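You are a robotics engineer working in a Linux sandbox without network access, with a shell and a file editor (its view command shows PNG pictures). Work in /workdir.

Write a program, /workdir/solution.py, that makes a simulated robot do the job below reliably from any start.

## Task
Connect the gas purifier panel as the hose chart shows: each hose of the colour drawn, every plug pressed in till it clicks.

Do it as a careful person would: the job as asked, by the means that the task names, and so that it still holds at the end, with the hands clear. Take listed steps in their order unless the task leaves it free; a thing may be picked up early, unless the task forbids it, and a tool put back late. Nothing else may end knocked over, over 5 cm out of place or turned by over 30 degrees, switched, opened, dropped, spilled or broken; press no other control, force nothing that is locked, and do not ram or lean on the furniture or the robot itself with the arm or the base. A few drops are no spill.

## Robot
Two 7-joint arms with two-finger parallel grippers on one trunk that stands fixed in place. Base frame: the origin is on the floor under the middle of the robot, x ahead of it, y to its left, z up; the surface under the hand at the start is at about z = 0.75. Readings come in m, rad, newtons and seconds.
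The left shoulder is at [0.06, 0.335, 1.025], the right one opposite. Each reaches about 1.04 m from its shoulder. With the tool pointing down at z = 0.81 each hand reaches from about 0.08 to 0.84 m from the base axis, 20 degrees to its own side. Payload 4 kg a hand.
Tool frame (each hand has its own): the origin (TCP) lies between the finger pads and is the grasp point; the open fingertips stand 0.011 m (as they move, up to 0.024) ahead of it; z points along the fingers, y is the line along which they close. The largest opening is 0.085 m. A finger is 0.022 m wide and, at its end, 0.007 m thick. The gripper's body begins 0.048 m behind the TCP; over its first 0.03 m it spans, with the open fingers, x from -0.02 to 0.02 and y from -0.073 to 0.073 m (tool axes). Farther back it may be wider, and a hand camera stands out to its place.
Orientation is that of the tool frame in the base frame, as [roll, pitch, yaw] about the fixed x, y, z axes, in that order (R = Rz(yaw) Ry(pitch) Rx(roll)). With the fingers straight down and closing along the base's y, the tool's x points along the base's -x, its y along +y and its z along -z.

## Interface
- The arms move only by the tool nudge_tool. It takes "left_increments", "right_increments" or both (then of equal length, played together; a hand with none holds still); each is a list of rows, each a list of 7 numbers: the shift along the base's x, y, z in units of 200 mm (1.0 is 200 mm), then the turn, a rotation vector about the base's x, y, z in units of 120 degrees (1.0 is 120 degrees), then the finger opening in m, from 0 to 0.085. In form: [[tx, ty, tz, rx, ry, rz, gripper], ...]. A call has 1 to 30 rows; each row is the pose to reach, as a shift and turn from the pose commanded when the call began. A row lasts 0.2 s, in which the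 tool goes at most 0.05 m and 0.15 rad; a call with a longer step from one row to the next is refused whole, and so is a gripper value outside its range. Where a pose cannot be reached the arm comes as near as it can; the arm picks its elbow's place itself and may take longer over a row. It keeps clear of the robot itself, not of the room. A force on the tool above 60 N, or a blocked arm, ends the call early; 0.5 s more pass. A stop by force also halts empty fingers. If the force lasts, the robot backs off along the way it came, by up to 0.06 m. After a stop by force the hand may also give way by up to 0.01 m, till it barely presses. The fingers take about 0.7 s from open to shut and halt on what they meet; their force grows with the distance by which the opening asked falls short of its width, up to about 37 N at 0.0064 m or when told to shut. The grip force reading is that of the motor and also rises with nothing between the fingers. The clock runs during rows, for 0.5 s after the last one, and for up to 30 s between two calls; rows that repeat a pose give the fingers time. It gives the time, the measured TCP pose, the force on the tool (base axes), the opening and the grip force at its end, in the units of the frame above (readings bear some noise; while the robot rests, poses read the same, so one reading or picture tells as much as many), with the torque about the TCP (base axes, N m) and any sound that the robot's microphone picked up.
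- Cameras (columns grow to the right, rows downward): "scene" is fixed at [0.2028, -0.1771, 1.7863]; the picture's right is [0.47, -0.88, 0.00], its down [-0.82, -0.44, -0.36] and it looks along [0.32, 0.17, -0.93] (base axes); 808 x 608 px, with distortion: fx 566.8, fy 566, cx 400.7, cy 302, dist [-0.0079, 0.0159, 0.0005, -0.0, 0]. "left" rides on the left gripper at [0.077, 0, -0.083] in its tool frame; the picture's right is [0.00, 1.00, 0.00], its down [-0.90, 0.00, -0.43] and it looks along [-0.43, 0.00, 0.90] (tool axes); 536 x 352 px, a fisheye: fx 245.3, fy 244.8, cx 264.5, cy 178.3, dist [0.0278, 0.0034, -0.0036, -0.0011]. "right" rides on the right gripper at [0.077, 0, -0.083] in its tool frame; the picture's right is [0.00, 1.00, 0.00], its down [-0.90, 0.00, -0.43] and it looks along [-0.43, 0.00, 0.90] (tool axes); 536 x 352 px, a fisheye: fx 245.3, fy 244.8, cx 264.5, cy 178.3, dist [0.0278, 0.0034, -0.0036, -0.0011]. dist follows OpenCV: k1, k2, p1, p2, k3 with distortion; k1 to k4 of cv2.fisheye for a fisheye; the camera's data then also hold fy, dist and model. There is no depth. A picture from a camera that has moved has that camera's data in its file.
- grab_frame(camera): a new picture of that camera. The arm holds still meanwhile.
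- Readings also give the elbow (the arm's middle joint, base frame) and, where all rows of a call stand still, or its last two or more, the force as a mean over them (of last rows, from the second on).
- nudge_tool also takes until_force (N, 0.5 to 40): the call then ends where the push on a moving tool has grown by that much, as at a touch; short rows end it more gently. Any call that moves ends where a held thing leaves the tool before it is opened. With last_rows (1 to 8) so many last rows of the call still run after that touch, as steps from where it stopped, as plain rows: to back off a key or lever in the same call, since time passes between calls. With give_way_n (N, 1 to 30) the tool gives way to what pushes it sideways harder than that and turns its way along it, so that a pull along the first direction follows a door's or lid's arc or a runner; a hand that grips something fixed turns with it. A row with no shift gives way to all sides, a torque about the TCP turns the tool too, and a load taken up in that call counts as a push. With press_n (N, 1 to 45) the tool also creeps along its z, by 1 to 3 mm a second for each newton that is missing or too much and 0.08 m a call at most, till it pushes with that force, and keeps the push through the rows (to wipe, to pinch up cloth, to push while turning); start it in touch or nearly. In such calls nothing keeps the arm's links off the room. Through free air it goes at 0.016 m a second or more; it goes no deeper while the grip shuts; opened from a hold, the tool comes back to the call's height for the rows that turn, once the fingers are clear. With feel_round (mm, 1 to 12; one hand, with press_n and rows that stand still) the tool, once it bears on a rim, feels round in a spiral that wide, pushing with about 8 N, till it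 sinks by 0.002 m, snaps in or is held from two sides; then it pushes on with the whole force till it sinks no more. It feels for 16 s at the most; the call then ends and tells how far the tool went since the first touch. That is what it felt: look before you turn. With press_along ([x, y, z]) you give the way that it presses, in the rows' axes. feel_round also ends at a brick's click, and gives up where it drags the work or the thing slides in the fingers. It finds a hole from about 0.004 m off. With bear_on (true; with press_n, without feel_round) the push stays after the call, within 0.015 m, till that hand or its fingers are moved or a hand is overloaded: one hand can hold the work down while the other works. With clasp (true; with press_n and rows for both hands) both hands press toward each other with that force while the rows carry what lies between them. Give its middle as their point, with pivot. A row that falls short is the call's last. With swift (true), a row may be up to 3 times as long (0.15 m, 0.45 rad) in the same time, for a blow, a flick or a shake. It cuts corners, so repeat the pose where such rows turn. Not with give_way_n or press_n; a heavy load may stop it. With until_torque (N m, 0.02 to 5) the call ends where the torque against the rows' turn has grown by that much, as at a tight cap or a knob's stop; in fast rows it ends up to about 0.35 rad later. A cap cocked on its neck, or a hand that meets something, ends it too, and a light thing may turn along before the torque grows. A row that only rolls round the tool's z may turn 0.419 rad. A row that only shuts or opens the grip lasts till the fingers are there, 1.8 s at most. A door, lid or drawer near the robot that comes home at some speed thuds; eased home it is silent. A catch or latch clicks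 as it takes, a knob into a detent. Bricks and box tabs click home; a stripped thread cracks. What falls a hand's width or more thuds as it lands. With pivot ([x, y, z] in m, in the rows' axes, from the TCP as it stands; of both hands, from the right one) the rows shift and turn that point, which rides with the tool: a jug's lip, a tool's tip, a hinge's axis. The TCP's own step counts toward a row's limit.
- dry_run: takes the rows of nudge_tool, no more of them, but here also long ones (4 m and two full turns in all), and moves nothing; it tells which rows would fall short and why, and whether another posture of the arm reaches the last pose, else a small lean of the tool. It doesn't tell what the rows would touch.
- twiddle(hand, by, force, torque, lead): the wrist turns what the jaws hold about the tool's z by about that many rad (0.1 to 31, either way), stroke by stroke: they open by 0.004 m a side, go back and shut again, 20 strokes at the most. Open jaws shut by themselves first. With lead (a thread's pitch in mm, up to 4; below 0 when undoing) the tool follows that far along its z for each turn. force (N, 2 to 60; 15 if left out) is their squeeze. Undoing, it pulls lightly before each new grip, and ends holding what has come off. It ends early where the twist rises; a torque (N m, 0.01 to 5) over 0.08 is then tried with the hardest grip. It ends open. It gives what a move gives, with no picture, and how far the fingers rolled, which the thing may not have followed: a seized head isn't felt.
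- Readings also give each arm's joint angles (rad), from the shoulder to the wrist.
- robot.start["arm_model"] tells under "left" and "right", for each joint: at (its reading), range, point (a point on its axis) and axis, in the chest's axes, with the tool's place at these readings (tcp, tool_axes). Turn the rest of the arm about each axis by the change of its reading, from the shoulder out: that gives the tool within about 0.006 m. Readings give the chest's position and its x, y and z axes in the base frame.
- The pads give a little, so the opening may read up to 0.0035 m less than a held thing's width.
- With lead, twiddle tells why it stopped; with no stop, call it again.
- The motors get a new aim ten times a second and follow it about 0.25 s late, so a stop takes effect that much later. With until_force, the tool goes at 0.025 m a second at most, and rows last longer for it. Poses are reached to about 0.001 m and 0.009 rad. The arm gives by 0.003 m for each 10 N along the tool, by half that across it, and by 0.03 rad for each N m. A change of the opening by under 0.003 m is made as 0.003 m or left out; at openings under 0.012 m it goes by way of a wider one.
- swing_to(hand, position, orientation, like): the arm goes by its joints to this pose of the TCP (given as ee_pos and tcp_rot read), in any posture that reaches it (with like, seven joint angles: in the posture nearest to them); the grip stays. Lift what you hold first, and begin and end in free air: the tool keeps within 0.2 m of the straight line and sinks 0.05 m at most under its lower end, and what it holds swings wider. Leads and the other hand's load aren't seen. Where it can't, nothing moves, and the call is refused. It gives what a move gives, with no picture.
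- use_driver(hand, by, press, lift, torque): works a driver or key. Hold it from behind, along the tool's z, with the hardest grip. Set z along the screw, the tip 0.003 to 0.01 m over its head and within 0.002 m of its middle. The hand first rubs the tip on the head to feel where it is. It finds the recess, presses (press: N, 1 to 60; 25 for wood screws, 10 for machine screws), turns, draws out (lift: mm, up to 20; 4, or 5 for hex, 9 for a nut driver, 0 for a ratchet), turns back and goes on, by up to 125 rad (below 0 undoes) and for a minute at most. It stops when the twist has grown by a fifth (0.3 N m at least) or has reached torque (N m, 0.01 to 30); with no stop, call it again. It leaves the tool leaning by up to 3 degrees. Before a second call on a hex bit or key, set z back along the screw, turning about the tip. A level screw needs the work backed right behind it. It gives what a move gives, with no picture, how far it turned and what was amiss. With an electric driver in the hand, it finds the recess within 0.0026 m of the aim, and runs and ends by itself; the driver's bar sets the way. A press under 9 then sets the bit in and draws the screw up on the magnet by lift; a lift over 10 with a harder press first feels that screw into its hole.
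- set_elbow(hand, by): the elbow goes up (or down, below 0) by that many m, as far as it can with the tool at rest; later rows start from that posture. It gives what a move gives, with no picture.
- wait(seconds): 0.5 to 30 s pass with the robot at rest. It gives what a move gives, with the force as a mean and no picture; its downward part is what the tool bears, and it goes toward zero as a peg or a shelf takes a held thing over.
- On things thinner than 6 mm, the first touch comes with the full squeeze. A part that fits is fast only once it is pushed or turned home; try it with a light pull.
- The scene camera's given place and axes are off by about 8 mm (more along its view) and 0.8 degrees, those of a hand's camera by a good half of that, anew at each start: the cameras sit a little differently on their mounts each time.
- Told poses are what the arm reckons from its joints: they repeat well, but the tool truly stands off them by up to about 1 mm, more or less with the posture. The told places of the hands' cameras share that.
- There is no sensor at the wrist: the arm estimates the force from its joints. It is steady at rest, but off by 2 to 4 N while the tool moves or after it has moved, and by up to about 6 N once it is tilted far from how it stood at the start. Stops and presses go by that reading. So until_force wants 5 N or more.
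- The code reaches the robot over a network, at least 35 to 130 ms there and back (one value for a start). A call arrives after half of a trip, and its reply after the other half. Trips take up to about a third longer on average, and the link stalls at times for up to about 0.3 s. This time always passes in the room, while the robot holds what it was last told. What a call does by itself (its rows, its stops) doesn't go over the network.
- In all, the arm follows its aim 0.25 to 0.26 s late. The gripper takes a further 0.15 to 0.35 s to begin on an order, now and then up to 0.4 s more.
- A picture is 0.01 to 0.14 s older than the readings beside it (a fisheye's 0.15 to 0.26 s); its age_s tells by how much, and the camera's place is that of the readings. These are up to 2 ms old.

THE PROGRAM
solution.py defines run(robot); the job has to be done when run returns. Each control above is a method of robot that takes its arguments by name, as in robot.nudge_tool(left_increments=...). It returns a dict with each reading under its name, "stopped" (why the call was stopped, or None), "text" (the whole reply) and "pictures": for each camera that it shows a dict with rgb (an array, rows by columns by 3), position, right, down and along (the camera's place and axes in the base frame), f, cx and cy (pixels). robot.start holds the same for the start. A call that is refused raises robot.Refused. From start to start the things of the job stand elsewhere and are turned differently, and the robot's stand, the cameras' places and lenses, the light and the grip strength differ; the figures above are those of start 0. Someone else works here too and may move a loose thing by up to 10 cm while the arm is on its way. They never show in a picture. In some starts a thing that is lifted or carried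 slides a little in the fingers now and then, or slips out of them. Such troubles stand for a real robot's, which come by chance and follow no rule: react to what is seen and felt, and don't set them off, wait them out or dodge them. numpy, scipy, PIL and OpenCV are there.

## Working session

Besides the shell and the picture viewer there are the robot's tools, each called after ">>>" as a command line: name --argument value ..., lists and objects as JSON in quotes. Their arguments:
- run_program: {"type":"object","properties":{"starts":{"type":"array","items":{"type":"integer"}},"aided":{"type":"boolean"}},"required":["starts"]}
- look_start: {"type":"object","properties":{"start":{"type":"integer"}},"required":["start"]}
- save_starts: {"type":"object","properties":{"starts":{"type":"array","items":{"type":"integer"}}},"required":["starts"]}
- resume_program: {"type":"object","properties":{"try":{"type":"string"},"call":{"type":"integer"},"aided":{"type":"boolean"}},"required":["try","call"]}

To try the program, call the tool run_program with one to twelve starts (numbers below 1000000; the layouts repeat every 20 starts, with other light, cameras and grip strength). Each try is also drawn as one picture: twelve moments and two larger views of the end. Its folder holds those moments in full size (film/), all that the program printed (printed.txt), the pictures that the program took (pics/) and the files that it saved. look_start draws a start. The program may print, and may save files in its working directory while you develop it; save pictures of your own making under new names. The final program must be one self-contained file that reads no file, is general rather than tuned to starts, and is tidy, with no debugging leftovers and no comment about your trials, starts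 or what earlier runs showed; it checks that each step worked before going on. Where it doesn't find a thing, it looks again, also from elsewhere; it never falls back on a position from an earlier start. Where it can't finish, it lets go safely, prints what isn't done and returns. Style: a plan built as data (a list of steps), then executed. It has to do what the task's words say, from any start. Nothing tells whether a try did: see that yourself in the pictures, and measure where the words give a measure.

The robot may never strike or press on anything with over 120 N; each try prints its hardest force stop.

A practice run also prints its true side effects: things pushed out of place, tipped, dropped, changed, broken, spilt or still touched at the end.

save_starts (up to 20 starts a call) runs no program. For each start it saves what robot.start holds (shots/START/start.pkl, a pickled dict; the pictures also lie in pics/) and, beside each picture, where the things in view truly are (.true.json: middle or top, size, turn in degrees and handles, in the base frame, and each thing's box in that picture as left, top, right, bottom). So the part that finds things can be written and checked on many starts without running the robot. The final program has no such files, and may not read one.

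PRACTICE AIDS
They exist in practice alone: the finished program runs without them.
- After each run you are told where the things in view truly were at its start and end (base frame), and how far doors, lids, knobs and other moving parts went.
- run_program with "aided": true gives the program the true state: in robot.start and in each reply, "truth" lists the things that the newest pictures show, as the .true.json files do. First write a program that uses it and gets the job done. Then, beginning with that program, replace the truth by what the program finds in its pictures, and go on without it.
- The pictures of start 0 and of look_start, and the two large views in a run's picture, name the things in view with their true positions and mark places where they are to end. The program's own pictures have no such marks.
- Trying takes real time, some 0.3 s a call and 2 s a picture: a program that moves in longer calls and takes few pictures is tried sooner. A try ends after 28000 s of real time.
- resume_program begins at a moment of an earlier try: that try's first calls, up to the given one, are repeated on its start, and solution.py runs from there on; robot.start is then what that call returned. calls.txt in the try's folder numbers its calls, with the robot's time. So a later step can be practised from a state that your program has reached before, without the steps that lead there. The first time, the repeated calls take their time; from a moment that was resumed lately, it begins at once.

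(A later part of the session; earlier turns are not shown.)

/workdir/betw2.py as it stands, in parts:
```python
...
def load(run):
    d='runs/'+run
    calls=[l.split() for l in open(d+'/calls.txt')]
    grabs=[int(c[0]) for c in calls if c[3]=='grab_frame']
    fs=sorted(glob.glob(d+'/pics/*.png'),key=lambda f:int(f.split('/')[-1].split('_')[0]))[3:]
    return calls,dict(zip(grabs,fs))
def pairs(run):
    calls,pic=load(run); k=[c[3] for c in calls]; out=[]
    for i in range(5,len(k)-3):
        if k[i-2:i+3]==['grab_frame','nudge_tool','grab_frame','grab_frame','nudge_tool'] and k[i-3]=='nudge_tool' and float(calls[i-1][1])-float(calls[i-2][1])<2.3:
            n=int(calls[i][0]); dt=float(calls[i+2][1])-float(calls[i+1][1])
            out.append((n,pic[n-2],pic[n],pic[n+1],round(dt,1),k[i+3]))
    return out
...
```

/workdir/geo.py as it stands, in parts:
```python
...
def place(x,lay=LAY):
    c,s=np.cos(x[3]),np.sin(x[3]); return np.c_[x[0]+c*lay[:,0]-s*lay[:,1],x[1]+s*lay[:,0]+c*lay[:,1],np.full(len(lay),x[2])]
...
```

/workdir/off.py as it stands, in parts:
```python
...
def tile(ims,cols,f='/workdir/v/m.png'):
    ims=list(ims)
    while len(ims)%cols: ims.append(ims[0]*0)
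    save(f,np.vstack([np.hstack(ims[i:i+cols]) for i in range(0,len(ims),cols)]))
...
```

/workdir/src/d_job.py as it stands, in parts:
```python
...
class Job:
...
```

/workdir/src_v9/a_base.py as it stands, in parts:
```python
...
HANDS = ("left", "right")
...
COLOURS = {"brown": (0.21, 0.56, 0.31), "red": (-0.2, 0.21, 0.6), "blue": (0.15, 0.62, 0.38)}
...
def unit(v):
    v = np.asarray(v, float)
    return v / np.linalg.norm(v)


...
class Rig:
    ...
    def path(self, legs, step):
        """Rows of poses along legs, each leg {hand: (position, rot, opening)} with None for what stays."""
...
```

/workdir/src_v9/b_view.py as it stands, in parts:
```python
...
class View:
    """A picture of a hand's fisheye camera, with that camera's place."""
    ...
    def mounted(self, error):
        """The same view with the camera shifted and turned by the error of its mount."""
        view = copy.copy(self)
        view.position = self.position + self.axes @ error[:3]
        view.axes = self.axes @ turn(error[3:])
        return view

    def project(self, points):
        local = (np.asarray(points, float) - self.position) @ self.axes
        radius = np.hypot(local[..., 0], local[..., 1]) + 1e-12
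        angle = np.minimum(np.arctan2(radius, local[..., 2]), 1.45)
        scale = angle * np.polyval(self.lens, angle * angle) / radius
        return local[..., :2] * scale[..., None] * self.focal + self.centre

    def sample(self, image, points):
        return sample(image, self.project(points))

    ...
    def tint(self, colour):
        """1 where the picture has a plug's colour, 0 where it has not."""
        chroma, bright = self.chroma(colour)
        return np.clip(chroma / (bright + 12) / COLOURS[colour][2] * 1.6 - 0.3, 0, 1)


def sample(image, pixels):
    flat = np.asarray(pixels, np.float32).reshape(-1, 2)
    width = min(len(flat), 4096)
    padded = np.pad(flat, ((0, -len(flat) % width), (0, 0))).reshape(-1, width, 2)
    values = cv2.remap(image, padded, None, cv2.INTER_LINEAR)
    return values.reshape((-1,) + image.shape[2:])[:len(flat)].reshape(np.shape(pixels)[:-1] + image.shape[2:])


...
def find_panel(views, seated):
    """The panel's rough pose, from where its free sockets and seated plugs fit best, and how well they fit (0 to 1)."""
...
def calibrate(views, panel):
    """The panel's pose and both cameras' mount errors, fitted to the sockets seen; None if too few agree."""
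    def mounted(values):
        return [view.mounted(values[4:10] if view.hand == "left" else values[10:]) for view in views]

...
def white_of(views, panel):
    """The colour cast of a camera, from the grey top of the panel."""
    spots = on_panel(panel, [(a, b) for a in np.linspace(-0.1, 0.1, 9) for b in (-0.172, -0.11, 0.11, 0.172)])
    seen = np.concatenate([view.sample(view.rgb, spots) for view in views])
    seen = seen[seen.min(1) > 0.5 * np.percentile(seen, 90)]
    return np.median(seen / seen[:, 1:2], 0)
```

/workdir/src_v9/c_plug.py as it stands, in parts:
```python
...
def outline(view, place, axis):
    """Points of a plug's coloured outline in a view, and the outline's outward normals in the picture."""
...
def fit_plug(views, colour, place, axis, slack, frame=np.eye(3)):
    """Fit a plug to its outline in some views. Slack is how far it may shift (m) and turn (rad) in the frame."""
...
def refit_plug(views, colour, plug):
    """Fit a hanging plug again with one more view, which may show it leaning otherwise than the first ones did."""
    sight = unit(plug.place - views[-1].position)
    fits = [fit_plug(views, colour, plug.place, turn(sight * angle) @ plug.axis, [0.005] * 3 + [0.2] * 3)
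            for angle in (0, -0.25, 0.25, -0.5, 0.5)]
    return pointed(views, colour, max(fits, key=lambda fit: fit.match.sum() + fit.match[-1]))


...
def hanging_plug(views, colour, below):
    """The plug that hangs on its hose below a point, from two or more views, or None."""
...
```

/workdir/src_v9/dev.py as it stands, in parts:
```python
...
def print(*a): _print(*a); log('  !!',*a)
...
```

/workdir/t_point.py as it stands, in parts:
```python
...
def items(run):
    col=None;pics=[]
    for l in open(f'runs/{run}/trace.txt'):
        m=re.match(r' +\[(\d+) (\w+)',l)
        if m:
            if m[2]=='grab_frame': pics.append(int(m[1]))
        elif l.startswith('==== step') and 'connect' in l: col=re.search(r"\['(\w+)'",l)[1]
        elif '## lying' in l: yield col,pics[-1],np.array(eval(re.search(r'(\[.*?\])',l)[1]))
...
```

View /workdir/v/m.png

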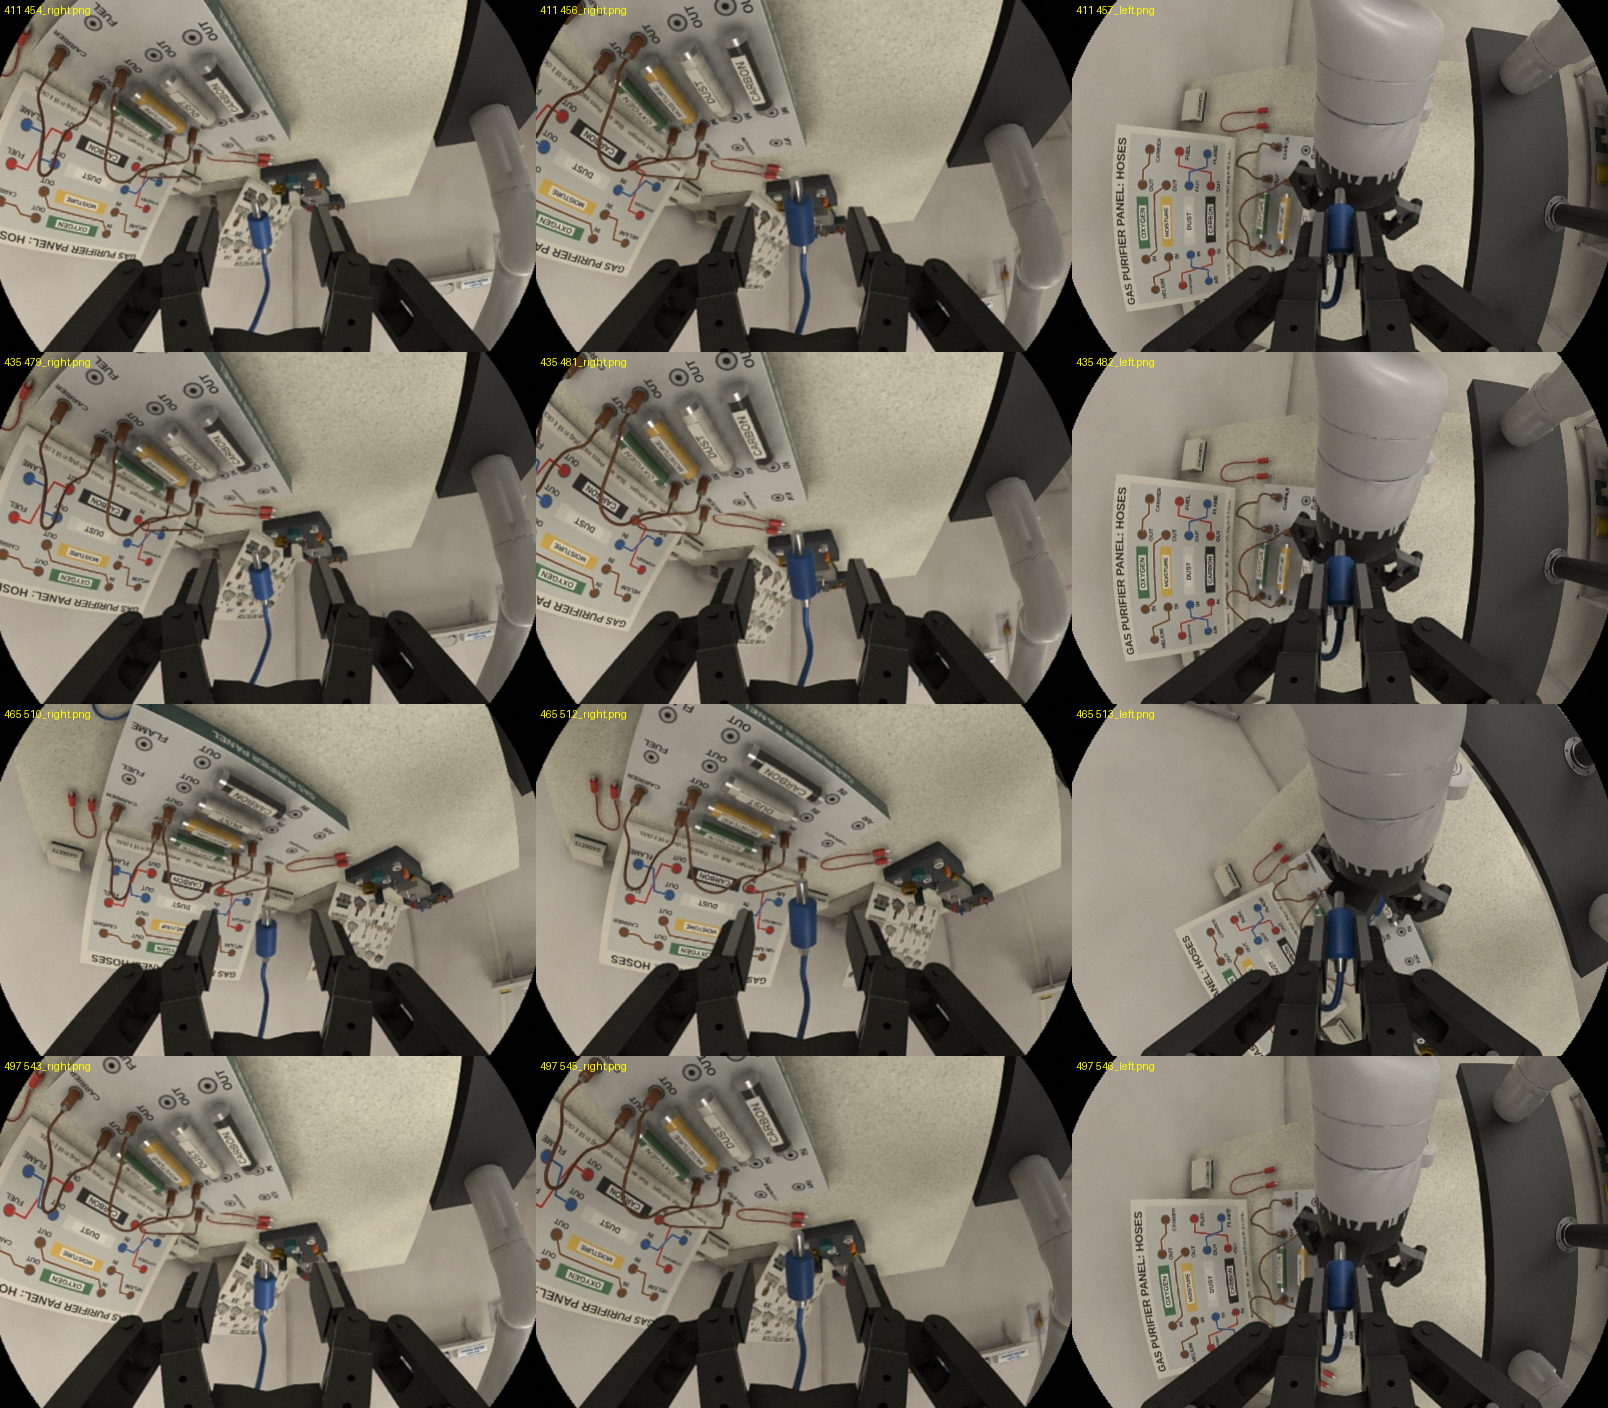

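```bash
cd /workdir && cat > betw3.py <<'E'
from off import *
from betw2 import load,pairs
from PIL import Image
def view(f,white=1.0,mount=None):
    p=json.load(open(f[:-4]+'.json')); p['rgb']=np.array(Image.open(f).convert('RGB')); h=f.split('_')[-1][:-4]
    v=View(p,h,white if np.isscalar(white) else white[h]); v.raw=(v.position.copy(),v.axes.copy())
    return v if mount is None else v.mounted(mount[h])
def cal(run):
    c=f'runs/{run}/cal2.pkl'
    if not os.path.exists(c):
        calls,pic=load(run); fs=[pic[k] for k in sorted(pic)[:10]]; vs=[view(f) for f in fs]
        panel,mount=calibrate(vs,find_panel(vs[:2],{})[0]); vs=[v.mounted(mount[v.hand]) for v in vs]
        pickle.dump((panel,mount,{h:white_of([v for v in vs if v.hand==h],panel) for h in HANDS}),open(c,'wb'))
    return pickle.load(open(c,'rb'))
S0=pickle.load(open('shots/0/start.pkl','rb'))
def tool(v):
    h=v.hand; p=S0['pictures'][h]; R0=Rotation.from_euler('xyz',S0[h+'_tcp_rot']).as_matrix()
    A=R0.T@View(p,h).axes; o=R0.T@(np.array(p['position'])-S0[h+'_ee_pos'])
    R=v.raw[1]@A.T; return v.raw[0]-R@o,R
if __name__=='__main__':
  for run in sys.argv[1:]:
    panel,mount,white=cal(run); print(run,{h:(mount[h]*1000).round(1).tolist() for h in HANDS})
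    for n,f0,f1,f2,dt,nxt in pairs(run):
        v0,v1,v2=[view(f,white,mount) for f in (f0,f1,f2)]; p,R=tool(v1); place=p+R@Job.GRIP_AT
        best=None
        for colour in COLOURS:
            if v1.sample(cv2.blur(v1.tint(colour),(15,15)),place[None])[0]<0.3: continue
            for t in (35,37,42,60):
                ax=R@np.array([np.sin(np.radians(t)),0,np.cos(np.radians(t))])
                o=fit_plug([v1],colour,place,ax,[0.005]*3+[0.02]*3)
                if best is None or o.match[0]>best[0].match[0]+0.03: best=(o,colour,ax,t)
        if best is None: print(n,v1.hand[0],nxt[0],'nothing'); continue
        o,colour,ax,t=best
        b=fit_plug([v1,v2],colour,place,ax,[0.005]*3+[0.02]*3)
        o0=fit_plug([v0],colour,place,ax,[0.005]*3+[0.02]*3)
        mm=lambda q:(1000*R.T@(q.place-place)).round(1).tolist()
        print(n,v1.hand[0],'OK ' if nxt[0]=='g' else 'REF',colour[:3],t,'both',mm(b),b.match.round(2).tolist(),'own',mm(o),o.match.round(2).tolist(),'before',mm(o0),o0.match.round(2).tolist())
E
python3 betw3.py 052_start205
```

```text
052_start205 {'left': [-1.7, -2.9, -6.9, 1.4, -4.2, 4.0], 'right': [-0.5, 2.4, -1.2, -0.9, 10.9, -0.4]}
36 l REF bro 35 both [-6.2, -0.8, 3.6] [0.98, 1.0] own [-7.9, -0.6, 6.0] [1.0] before [-3.5, -2.8, 3.9] [1.0]
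49 l OK  bro 35 both [-0.1, -3.0, -0.5] [0.9, 0.95] own [-2.2, -3.0, 2.6] [0.98] before [-3.2, -2.9, 4.5] [1.0]
69 r REF bro 35 both [-18.2, -6.5, 18.7] [0.98, 0.55] own [-17.9, -6.4, 18.4] [1.0] before [-5.2, -0.6, 10.2] [0.93]
82 r REF bro 35 both [-3.9, 0.1, 4.1] [0.83, 0.76] own [-4.1, 0.2, 4.6] [0.86] before [-1.4, 1.0, 2.1] [0.88]
103 r OK  bro 35 both [-1.2, 1.2, 1.0] [0.98, 0.5] own [-2.7, 1.3, 3.6] [1.0] before [-4.6, 1.2, 5.3] [1.0]
150 l REF bro 35 both [-6.4, -0.0, 4.1] [0.95, 1.0] own [-7.8, 0.1, 6.2] [0.95] before [-3.7, -2.2, 4.5] [0.98]
163 l OK  bro 35 both [-0.5, -3.3, -1.1] [0.95, 1.0] own [-2.2, -3.3, 1.4] [0.98] before [-2.8, -3.6, 4.0] [1.0]
181 r REF bro 35 both [-21.2, -5.9, 16.8] [0.81, 0.17] own [-24.3, -6.1, 20.6] [0.98] before [-4.6, -0.1, 6.3] [1.0]
194 r REF bro 35 both [-7.1, -2.0, 4.5] [0.98, 0.76] own [-6.6, -1.9, 3.8] [0.98] before [-1.4, 0.6, 1.7] [0.88]
213 r OK  bro 35 both [-0.3, 0.9, -1.1] [0.9, 0.67] own [-1.9, 1.0, 1.9] [0.93] before [-2.3, 0.5, 2.4] [1.0]
266 r OK  bro 35 both [-2.9, 1.2, 3.3] [1.0, 0.6] own [-2.6, 1.2, 2.8] [0.98] before [-1.4, 0.3, 2.4] [1.0]
284 l OK  bro 35 both [-1.1, -3.0, 0.4] [1.0, 0.86] own [-2.9, -3.0, 3.0] [0.98] before [-3.9, -2.4, 6.0] [0.98]
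336 r OK  blu 35 both [-1.5, -0.2, 2.0] [0.98, 0.83] own [-3.3, -0.1, 4.7] [1.0] before [-4.3, -0.5, 5.0] [1.0]
358 l OK  blu 35 both [-1.5, -3.0, -0.5] [0.88, 1.0] own [-4.2, -3.0, 3.7] [1.0] before [-2.4, -3.3, 1.4] [1.0]
388 r REF blu 60 both [-4.2, 1.9, 5.6] [0.79, 0.31] own [-3.6, 2.0, 4.9] [0.76] before [-8.5, -1.3, 8.6] [0.98]
411 r REF blu 60 both [-4.8, 1.4, 6.1] [0.86, 0.33] own [-3.9, 1.3, 4.8] [0.79] before [-7.5, -1.4, 7.7] [0.81]
435 r REF blu 35 both [-7.2, 2.4, 7.9] [0.71, 0.33] own [-7.8, 2.5, 8.7] [0.76] before [-10.1, -2.4, 9.2] [0.71]
465 r REF blu 35 both [-5.4, 3.0, 7.2] [0.74, 0.36] own [-8.1, 3.2, 11.9] [0.88] before [-8.7, 1.0, 11.0] [0.86]
497 r REF blu 60 both [-4.9, 1.3, 6.8] [0.83, 0.0] own [-4.9, 1.3, 6.8] [0.83] before [-7.5, 0.4, 9.0] [0.95]
520 r REF blu 35 both [-6.4, 1.4, 8.9] [0.76, 0.43] own [-7.0, 1.5, 9.8] [0.76] before [-9.9, -2.3, 9.8] [0.74]
544 r REF blu 60 both [-5.1, 1.6, 6.7] [0.79, 0.26] own [-4.6, 1.6, 6.1] [0.81] before [-8.5, -1.9, 9.0] [0.93]
568 r REF blu 42 both [-5.0, 1.7, 6.4] [0.67, 0.43] own [-6.1, 1.8, 8.1] [0.76] before [-7.5, -0.9, 5.9] [0.73]
592 r REF blu 42 both [-4.1, 1.9, 6.6] [0.69, 0.4] own [-5.0, 2.0, 8.2] [0.76] before [-5.7, -0.7, 5.2] [0.69]
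617 l OK  blu 35 both [-0.5, -3.3, 1.1] [0.95, 1.0] own [-2.2, -3.2, 3.6] [1.0] before [-1.7, -2.2, 3.0] [1.0]
635 r REF blu 35 both [-17.6, -5.8, 16.2] [0.69, 0.29] own [-22.6, -6.2, 21.9] [0.98] before [-2.2, 0.2, 2.9] [1.0]
650 r REF blu 35 both [-12.3, -3.2, 14.0] [0.93, 0.5] own [-13.0, -3.1, 15.5] [0.95] before [-2.3, 0.1, 3.4] [1.0]
669 r OK  blu 35 both [-1.5, 0.2, 1.6] [0.95, 0.48] own [-2.9, 0.2, 3.9] [0.98] before [-3.9, -0.1, 5.0] [1.0]
742 r REF blu 42 both [-9.3, -0.1, 8.6] [0.74, 0.45] own [-11.3, -0.1, 11.3] [0.86] before [-7.1, -0.4, 5.2] [0.81]
776 r REF blu 60 both [-7.5, -0.8, 7.3] [0.81, 0.52] own [-8.5, -0.7, 8.5] [0.88] before [-7.0, 0.0, 7.7] [0.95]
810 r REF blu 42 both [-10.1, -0.2, 9.5] [0.74, 0.45] own [-11.7, -0.1, 11.7] [0.83] before [-7.2, -0.3, 7.1] [0.86]
845 r REF blu 60 both [-8.7, -0.3, 8.8] [0.81, 0.57] own [-9.2, -0.2, 9.5] [0.81] before [-7.3, -0.5, 7.6] [0.95]
906 r REF blu 60 both [-10.3, -0.2, 9.8] [0.86, 0.64] own [-10.7, -0.1, 10.2] [0.86] before [-8.1, -0.1, 9.5] [0.98]
941 r REF blu 60 both [-6.9, -0.0, 7.3] [0.81, 0.64] own [-7.6, 0.1, 8.1] [0.83] before [-7.1, 0.1, 8.0] [1.0]
982 r REF blu 60 both [-8.0, -0.9, 9.0] [0.81, 0.55] own [-8.6, -0.8, 9.6] [0.79] before [-8.6, -0.2, 9.7] [1.0]
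1017 r REF blu 60 both [-6.7, 0.8, 7.5] [0.81, 0.6] own [-7.3, 0.9, 8.2] [0.83] before [-8.4, -1.1, 9.0] [0.95]
1052 r REF blu 60 both [-9.2, 0.3, 8.4] [0.88, 0.62] own [-10.0, 0.4, 9.3] [0.88] before [-10.0, -0.4, 8.8] [0.95]
1091 r n nothing
1127 r REF blu 60 both [-13.3, -1.8, 11.3] [0.88, 0.38] own [-14.7, -1.7, 12.9] [0.93] before [-9.1, -1.3, 9.0] [0.93]
1207 r REF blu 60 both [-13.5, -2.4, 10.6] [0.88, 0.55] own [-14.5, -2.3, 11.6] [0.9] before [-9.5, -1.6, 8.2] [0.9]
1250 r n nothing
1286 r REF blu 60 both [-15.0, -2.4, 10.9] [0.79, 0.62] own [-17.0, -2.2, 12.9] [0.86] before [-7.6, -0.8, 7.3] [0.83]
1322 r REF blu 60 both [-16.0, -3.2, 11.8] [0.81, 0.67] own [-17.9, -3.1, 13.8] [0.88] before [-8.9, -1.6, 9.6] [0.86]
1358 r REF blu 60 both [-13.6, -2.2, 10.2] [0.83, 0.69] own [-15.8, -2.2, 12.5] [0.88] before [-9.2, -1.3, 9.4] [0.93]
1394 r REF blu 60 both [-14.5, -3.8, 10.6] [0.86, 0.69] own [-15.6, -3.7, 11.8] [0.9] before [-9.0, -2.7, 9.3] [0.88]
1418 l OK  red 35 both [-1.1, -3.9, -0.4] [0.98, 1.0] own [-1.5, -3.9, 0.0] [0.98] before [-1.2, -3.6, -0.1] [1.0]
1436 r OK  red 35 both [-2.1, 1.0, 2.6] [1.0, 0.74] own [-2.9, 1.1, 4.1] [1.0] before [-2.3, -0.3, 4.6] [0.93]
1483 r REF red 35 both [-3.5, 0.5, 3.4] [1.0, 0.81] own [-3.6, 0.6, 3.7] [1.0] before [-1.5, 0.9, 1.5] [0.95]
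1514 l OK  red 35 both [-0.1, -3.4, -0.8] [0.95, 0.93] own [-0.2, -3.4, -0.7] [0.95] before [0.1, -3.5, -0.8] [1.0]
1614 r REF blu 60 both [-3.4, 0.5, 4.7] [0.9, 0.4] own [-2.9, 0.5, 4.0] [0.88] before [-7.0, 0.1, 6.9] [0.93]
1650 r REF blu 60 both [-4.2, 0.5, 5.4] [0.93, 0.45] own [-3.8, 0.6, 4.8] [0.93] before [-6.9, 0.3, 7.0] [0.98]
1686 r REF blu 60 both [-3.7, 0.5, 5.5] [0.9, 0.48] own [-3.8, 0.6, 5.7] [0.86] before [-6.0, -0.1, 7.5] [0.9]
1722 r REF blu 35 both [-0.7, 0.3, 1.8] [0.57, 0.33] own [-7.4, 0.5, 9.3] [0.83] before [-8.7, 0.2, 10.4] [0.79]
1761 l REF blu 60 both [0.7, -3.2, -0.9] [0.71, 0.74] own [-2.7, -3.3, 3.3] [0.88] before [-6.3, -3.9, 6.8] [0.93]
1781 l OK  blu 35 both [-0.4, -2.9, -0.1] [1.0, 0.98] own [-1.9, -2.9, 2.1] [1.0] before [-2.2, -3.1, 2.4] [1.0]
1799 r OK  blu 35 both [-2.7, 0.1, 4.0] [0.98, 0.71] own [-3.3, 0.2, 5.1] [0.98] before [-2.8, -0.2, 3.2] [1.0]
1822 l OK  blu 35 both [-0.6, -2.6, 0.5] [0.9, 1.0] own [-3.0, -2.5, 4.2] [1.0] before [-3.4, -2.4, 5.3] [1.0]
```

```bash
cd /workdir && cat > dbg1.py <<'E'
from betw3 import *
run='052_start205'; panel,mount,white=cal(run); calls,pic=load(run)
def draw(v,plugs,c,half=45,z=4):
    px=v.project(c); x,y=int(px[0]),int(px[1]); im=cv2.copyMakeBorder(np.clip(v.rgb*1.3,0,255),half,half,half,half,0)[y:y+2*half,x:x+2*half]
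    im=cv2.resize(im,None,fx=z,fy=z,interpolation=cv2.INTER_CUBIC).copy()
    for pl,col in zip(plugs,[(255,255,0),(0,255,0),(255,0,255)]):
        for p in outline(v,pl.place,pl.axis)[1]:
            cv2.circle(im,(int((p[0]-x+half+.5)*z),int((p[1]-y+half+.5)*z)),1,col,-1)
    return im
ims=[]
for ids in eval(sys.argv[1]):
    V=[view(pic[i],white,mount) for i in ids]
    hold=[v for v in V if v.hand!=V[0].hand][0]; pos=tool(hold)[0]
    a=hanging_plug(V[:2],'blue',pos); print(ids,'first',a)
    b=hanging_plug([V[0],V[2]],'blue',pos); print('  second',b)
    c=refit_plug([V[0],V[2],V[3]],'blue',b); print('  refit',c)
    d=fit_plug([V[0],V[2],V[3],V[4]],'blue',c.place,c.axis,[.01]*3+[.3]*3); print('  all',d)
    ims+=[draw(v,[c,d],c.place) for v in V]
tile(ims,5)
E
python3 dbg1.py "[(403,404,406,409,411),(426,427,429,433,435),(489,490,492,495,497)]"
```

```text
(403, 404, 406, 409, 411) first Plug(place=array([ 0.4451, -0.0168,  0.9764]), axis=array([ 0.6369, -0.6132,  0.4673]), match=array([0.8571, 0.5238]))
  second Plug(place=array([0.4298, 0.0034, 0.9701]), axis=array([-0.2997, -0.6134, -0.7307]), match=array([1.    , 0.9762]))
  refit Plug(place=array([0.4306, 0.0022, 0.9703]), axis=array([-0.2156, -0.7482, -0.6274]), match=array([1.    , 0.9524, 0.9286]))
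  all Plug(place=array([0.4301, 0.0028, 0.9702]), axis=array([-0.1661, -0.7937, -0.5852]), match=array([1.    , 1.    , 0.6667, 0.7619]))
(426, 427, 429, 433, 435) first None
  second Plug(place=array([0.4308, 0.0029, 0.9703]), axis=array([-0.3056, -0.6106, -0.7306]), match=array([1., 1.]))
  refit Plug(place=array([0.4311, 0.0023, 0.9702]), axis=array([-0.2265, -0.7528, -0.6181]), match=array([1.    , 0.9048, 0.9762]))
  all Plug(place=array([0.4299, 0.0036, 0.9699]), axis=array([-0.1113, -0.8298, -0.5469]), match=array([0.9762, 0.9762, 0.4286, 0.5476]))
(489, 490, 492, 495, 497) first None
  second Plug(place=array([0.4446, 0.0078, 0.9887]), axis=array([-0.3125, -0.6925, -0.6503]), match=array([1., 1.]))
  refit Plug(place=array([0.4435, 0.0093, 0.988 ]), axis=array([-0.3134, -0.7161, -0.6236]), match=array([1.    , 0.9762, 0.881 ]))
  all Plug(place=array([0.4432, 0.0098, 0.9878]), axis=array([-0.2985, -0.7445, -0.5971]), match=array([1.    , 0.9762, 0.7143, 0.7619]))
```

View /workdir/v/m.png

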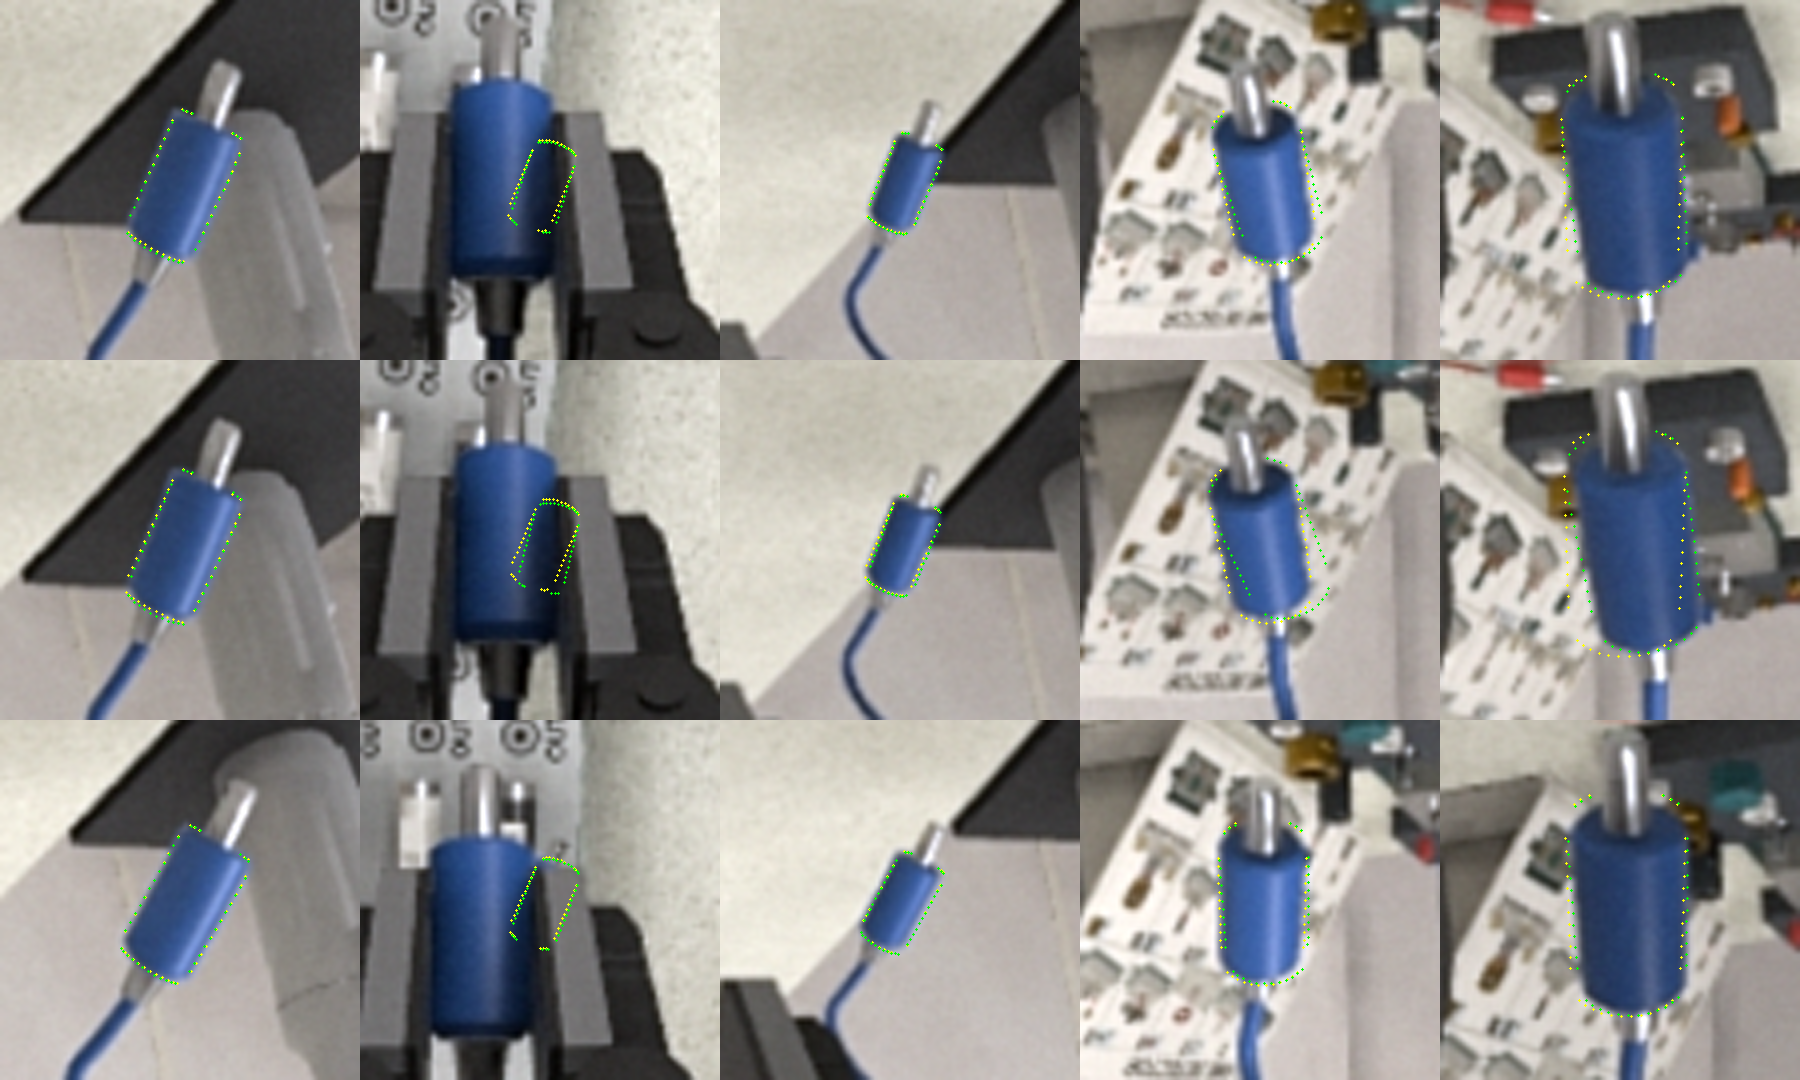

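```bash
cd /workdir && cat > hooks.py <<'E'
import glob,re
for f in sorted(glob.glob('runs/0[34]*/trace.txt')):
    L=[l.rstrip() for l in open(f) if l.lstrip().startswith(('##','!!'))]
    hook=False
    for i,l in enumerate(L):
        if '## hanging0' in l: hook=True
        elif '## hanging ' in l: hook=False
        elif '## between' in l and hook:
            nx=[x.strip()[:60] for x in L[i+1:i+4]]
            res='REF' if 'gave way' in nx[0] else ('bad' if any('!!' in x for x in nx[:3]) else 'ok')
            print(f[5:-10],res,re.sub(r'\[[^\]]*\]','',l.split('between')[1],count=1).strip()[:130], '|', [x for x in nx if '!!' in x][:1] if res=='bad' else '')
E
python3 hooks.py | tail -70
```

```text
031_start74 ok tilt 62.2 [0.67, 0.81]   [-1.9, 0.5, 1.5] | 
032_start74 ok tilt 125.3 [1.0, 0.62]   [0.6, 0.2, -0.9] | 
033_start34 bad tilt 57.0 [1.0, 0.71]   [-0.8, -0.2, 2.6] | ['!! DUST OUT to FLAME: a hand did not get to its place (out o']
033_start34 ok tilt 33.6 [0.79, 0.9]   [0.5, -0.2, 0.4] | 
033_start39 ok tilt 50.2 [0.93, 0.38]   [-0.8, -0.4, 1.4] | 
033_start67 ok tilt 23.1 [0.83, 0.93]   [-0.7, -0.7, 1.4] | 
040_start34 ok tilt 58.5 [1.0, 0.24]   [-1.8, -0.1, 2.5] | 
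040_start39 ok tilt 72.2 [0.9, 0.86]   [-1.1, -0.7, 1.0] | 
040_start59 ok tilt 70.3 [0.88, 0.81]   [-1.9, -0.4, 2.1] | 
040_start74 REF tilt 54.5 [1.0, 0.43]   [-3.0, 0.0, 3.7] | 
040_start74 ok tilt 55.6 [0.9, 0.81]   [-2.0, 0.4, 1.7] | 
040_start82 ok tilt 51.8 [0.98, 0.1]  ERR [-0.1, -0.6, -1.7] ang 10.0 truetilt 45 [-1.1, 0.6, 2.0] | 
040_start93 ok tilt 11.6 [0.92, 0.83]   [-0.6, 0.3, 0.8] | 
040_start94 ok tilt 58.2 [0.86, 0.62]   [1.5, 0.4, -1.5] | 
046_start134 REF tilt 55.8 [1.0, 0.71]   [-3.7, -0.1, 4.3] | 
046_start134 ok tilt 53.6 [0.9, 0.83]   [-2.1, 0.2, 1.9] | 
```

```bash
cd /workdir && nproc && cat > betw4.py <<'E'
from betw3 import *
from multiprocessing import Pool
def one(run):
    cv2.setNumThreads(1)
    panel,mount,white=cal(run); calls,pic=load(run); kind={int(c[0]):c[3] for c in calls}; out=[]
    for n,f0,f1,f2,dt,nxt in pairs(run):
        g=[k for k in pic if k<n-2]; a=max(k for k in g if kind[k-1]=='wait'); b=max(g)
        va,vb,v0,v1,v2=[view(f,white,mount) for f in (pic[a],pic[b],f0,f1,f2)]
        pos=tool(v2)[0]; p,R=tool(v1); best=None
        colour=max(COLOURS,key=lambda c:v0.sample(cv2.blur(v0.tint(c),(15,15)),(p+R@Job.GRIP_AT)[None])[0])
        plug=hanging_plug([va,vb],colour,pos)
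        if plug is None: continue
        c=refit_plug([va,vb,v0],colour,plug)
        both=fit_plug([v1,v2],colour,c.place,c.axis,[0.005]*3+[0.02]*3); own=fit_plug([v1],colour,c.place,c.axis,[0.005]*3+[0.02]*3)
        own0=fit_plug([v0],colour,c.place,c.axis,[0.005]*3+[0.02]*3)
        ax=R.T@c.axis
        out.append(dict(run=run,n=n,hand=v1.hand,ok=nxt[0]=='g',colour=colour,angle=np.degrees(np.arctan2(ax[0],ax[2])),second=vb.hand==va.hand,c=c,both=both,own=own,own0=own0,R=R,p=p,sight=unit(c.place-v1.position),sight0=unit(c.place-v0.position),files=(pic[a],pic[b],f0,f1,f2)))
    return [{k:(tuple(v) if isinstance(v,Plug) else v) for k,v in o.items()} for o in out]
if __name__=='__main__':
    runs=[d[5:] for r in sys.argv[1:] for d in sorted(glob.glob(f'runs/{r}_start*'))]
    with Pool(4) as P: res=sum(P.map(one,runs,1),[])
    pickle.dump(res,open('v/betw4.pkl','wb')); print(len(res))
E
time OMP_NUM_THREADS=1 OPENBLAS_NUM_THREADS=1 python3 betw4.py 051 052
```

```text
2
353
real	4m3.387s
user	7m43.660s
sys	0m3.967s
```

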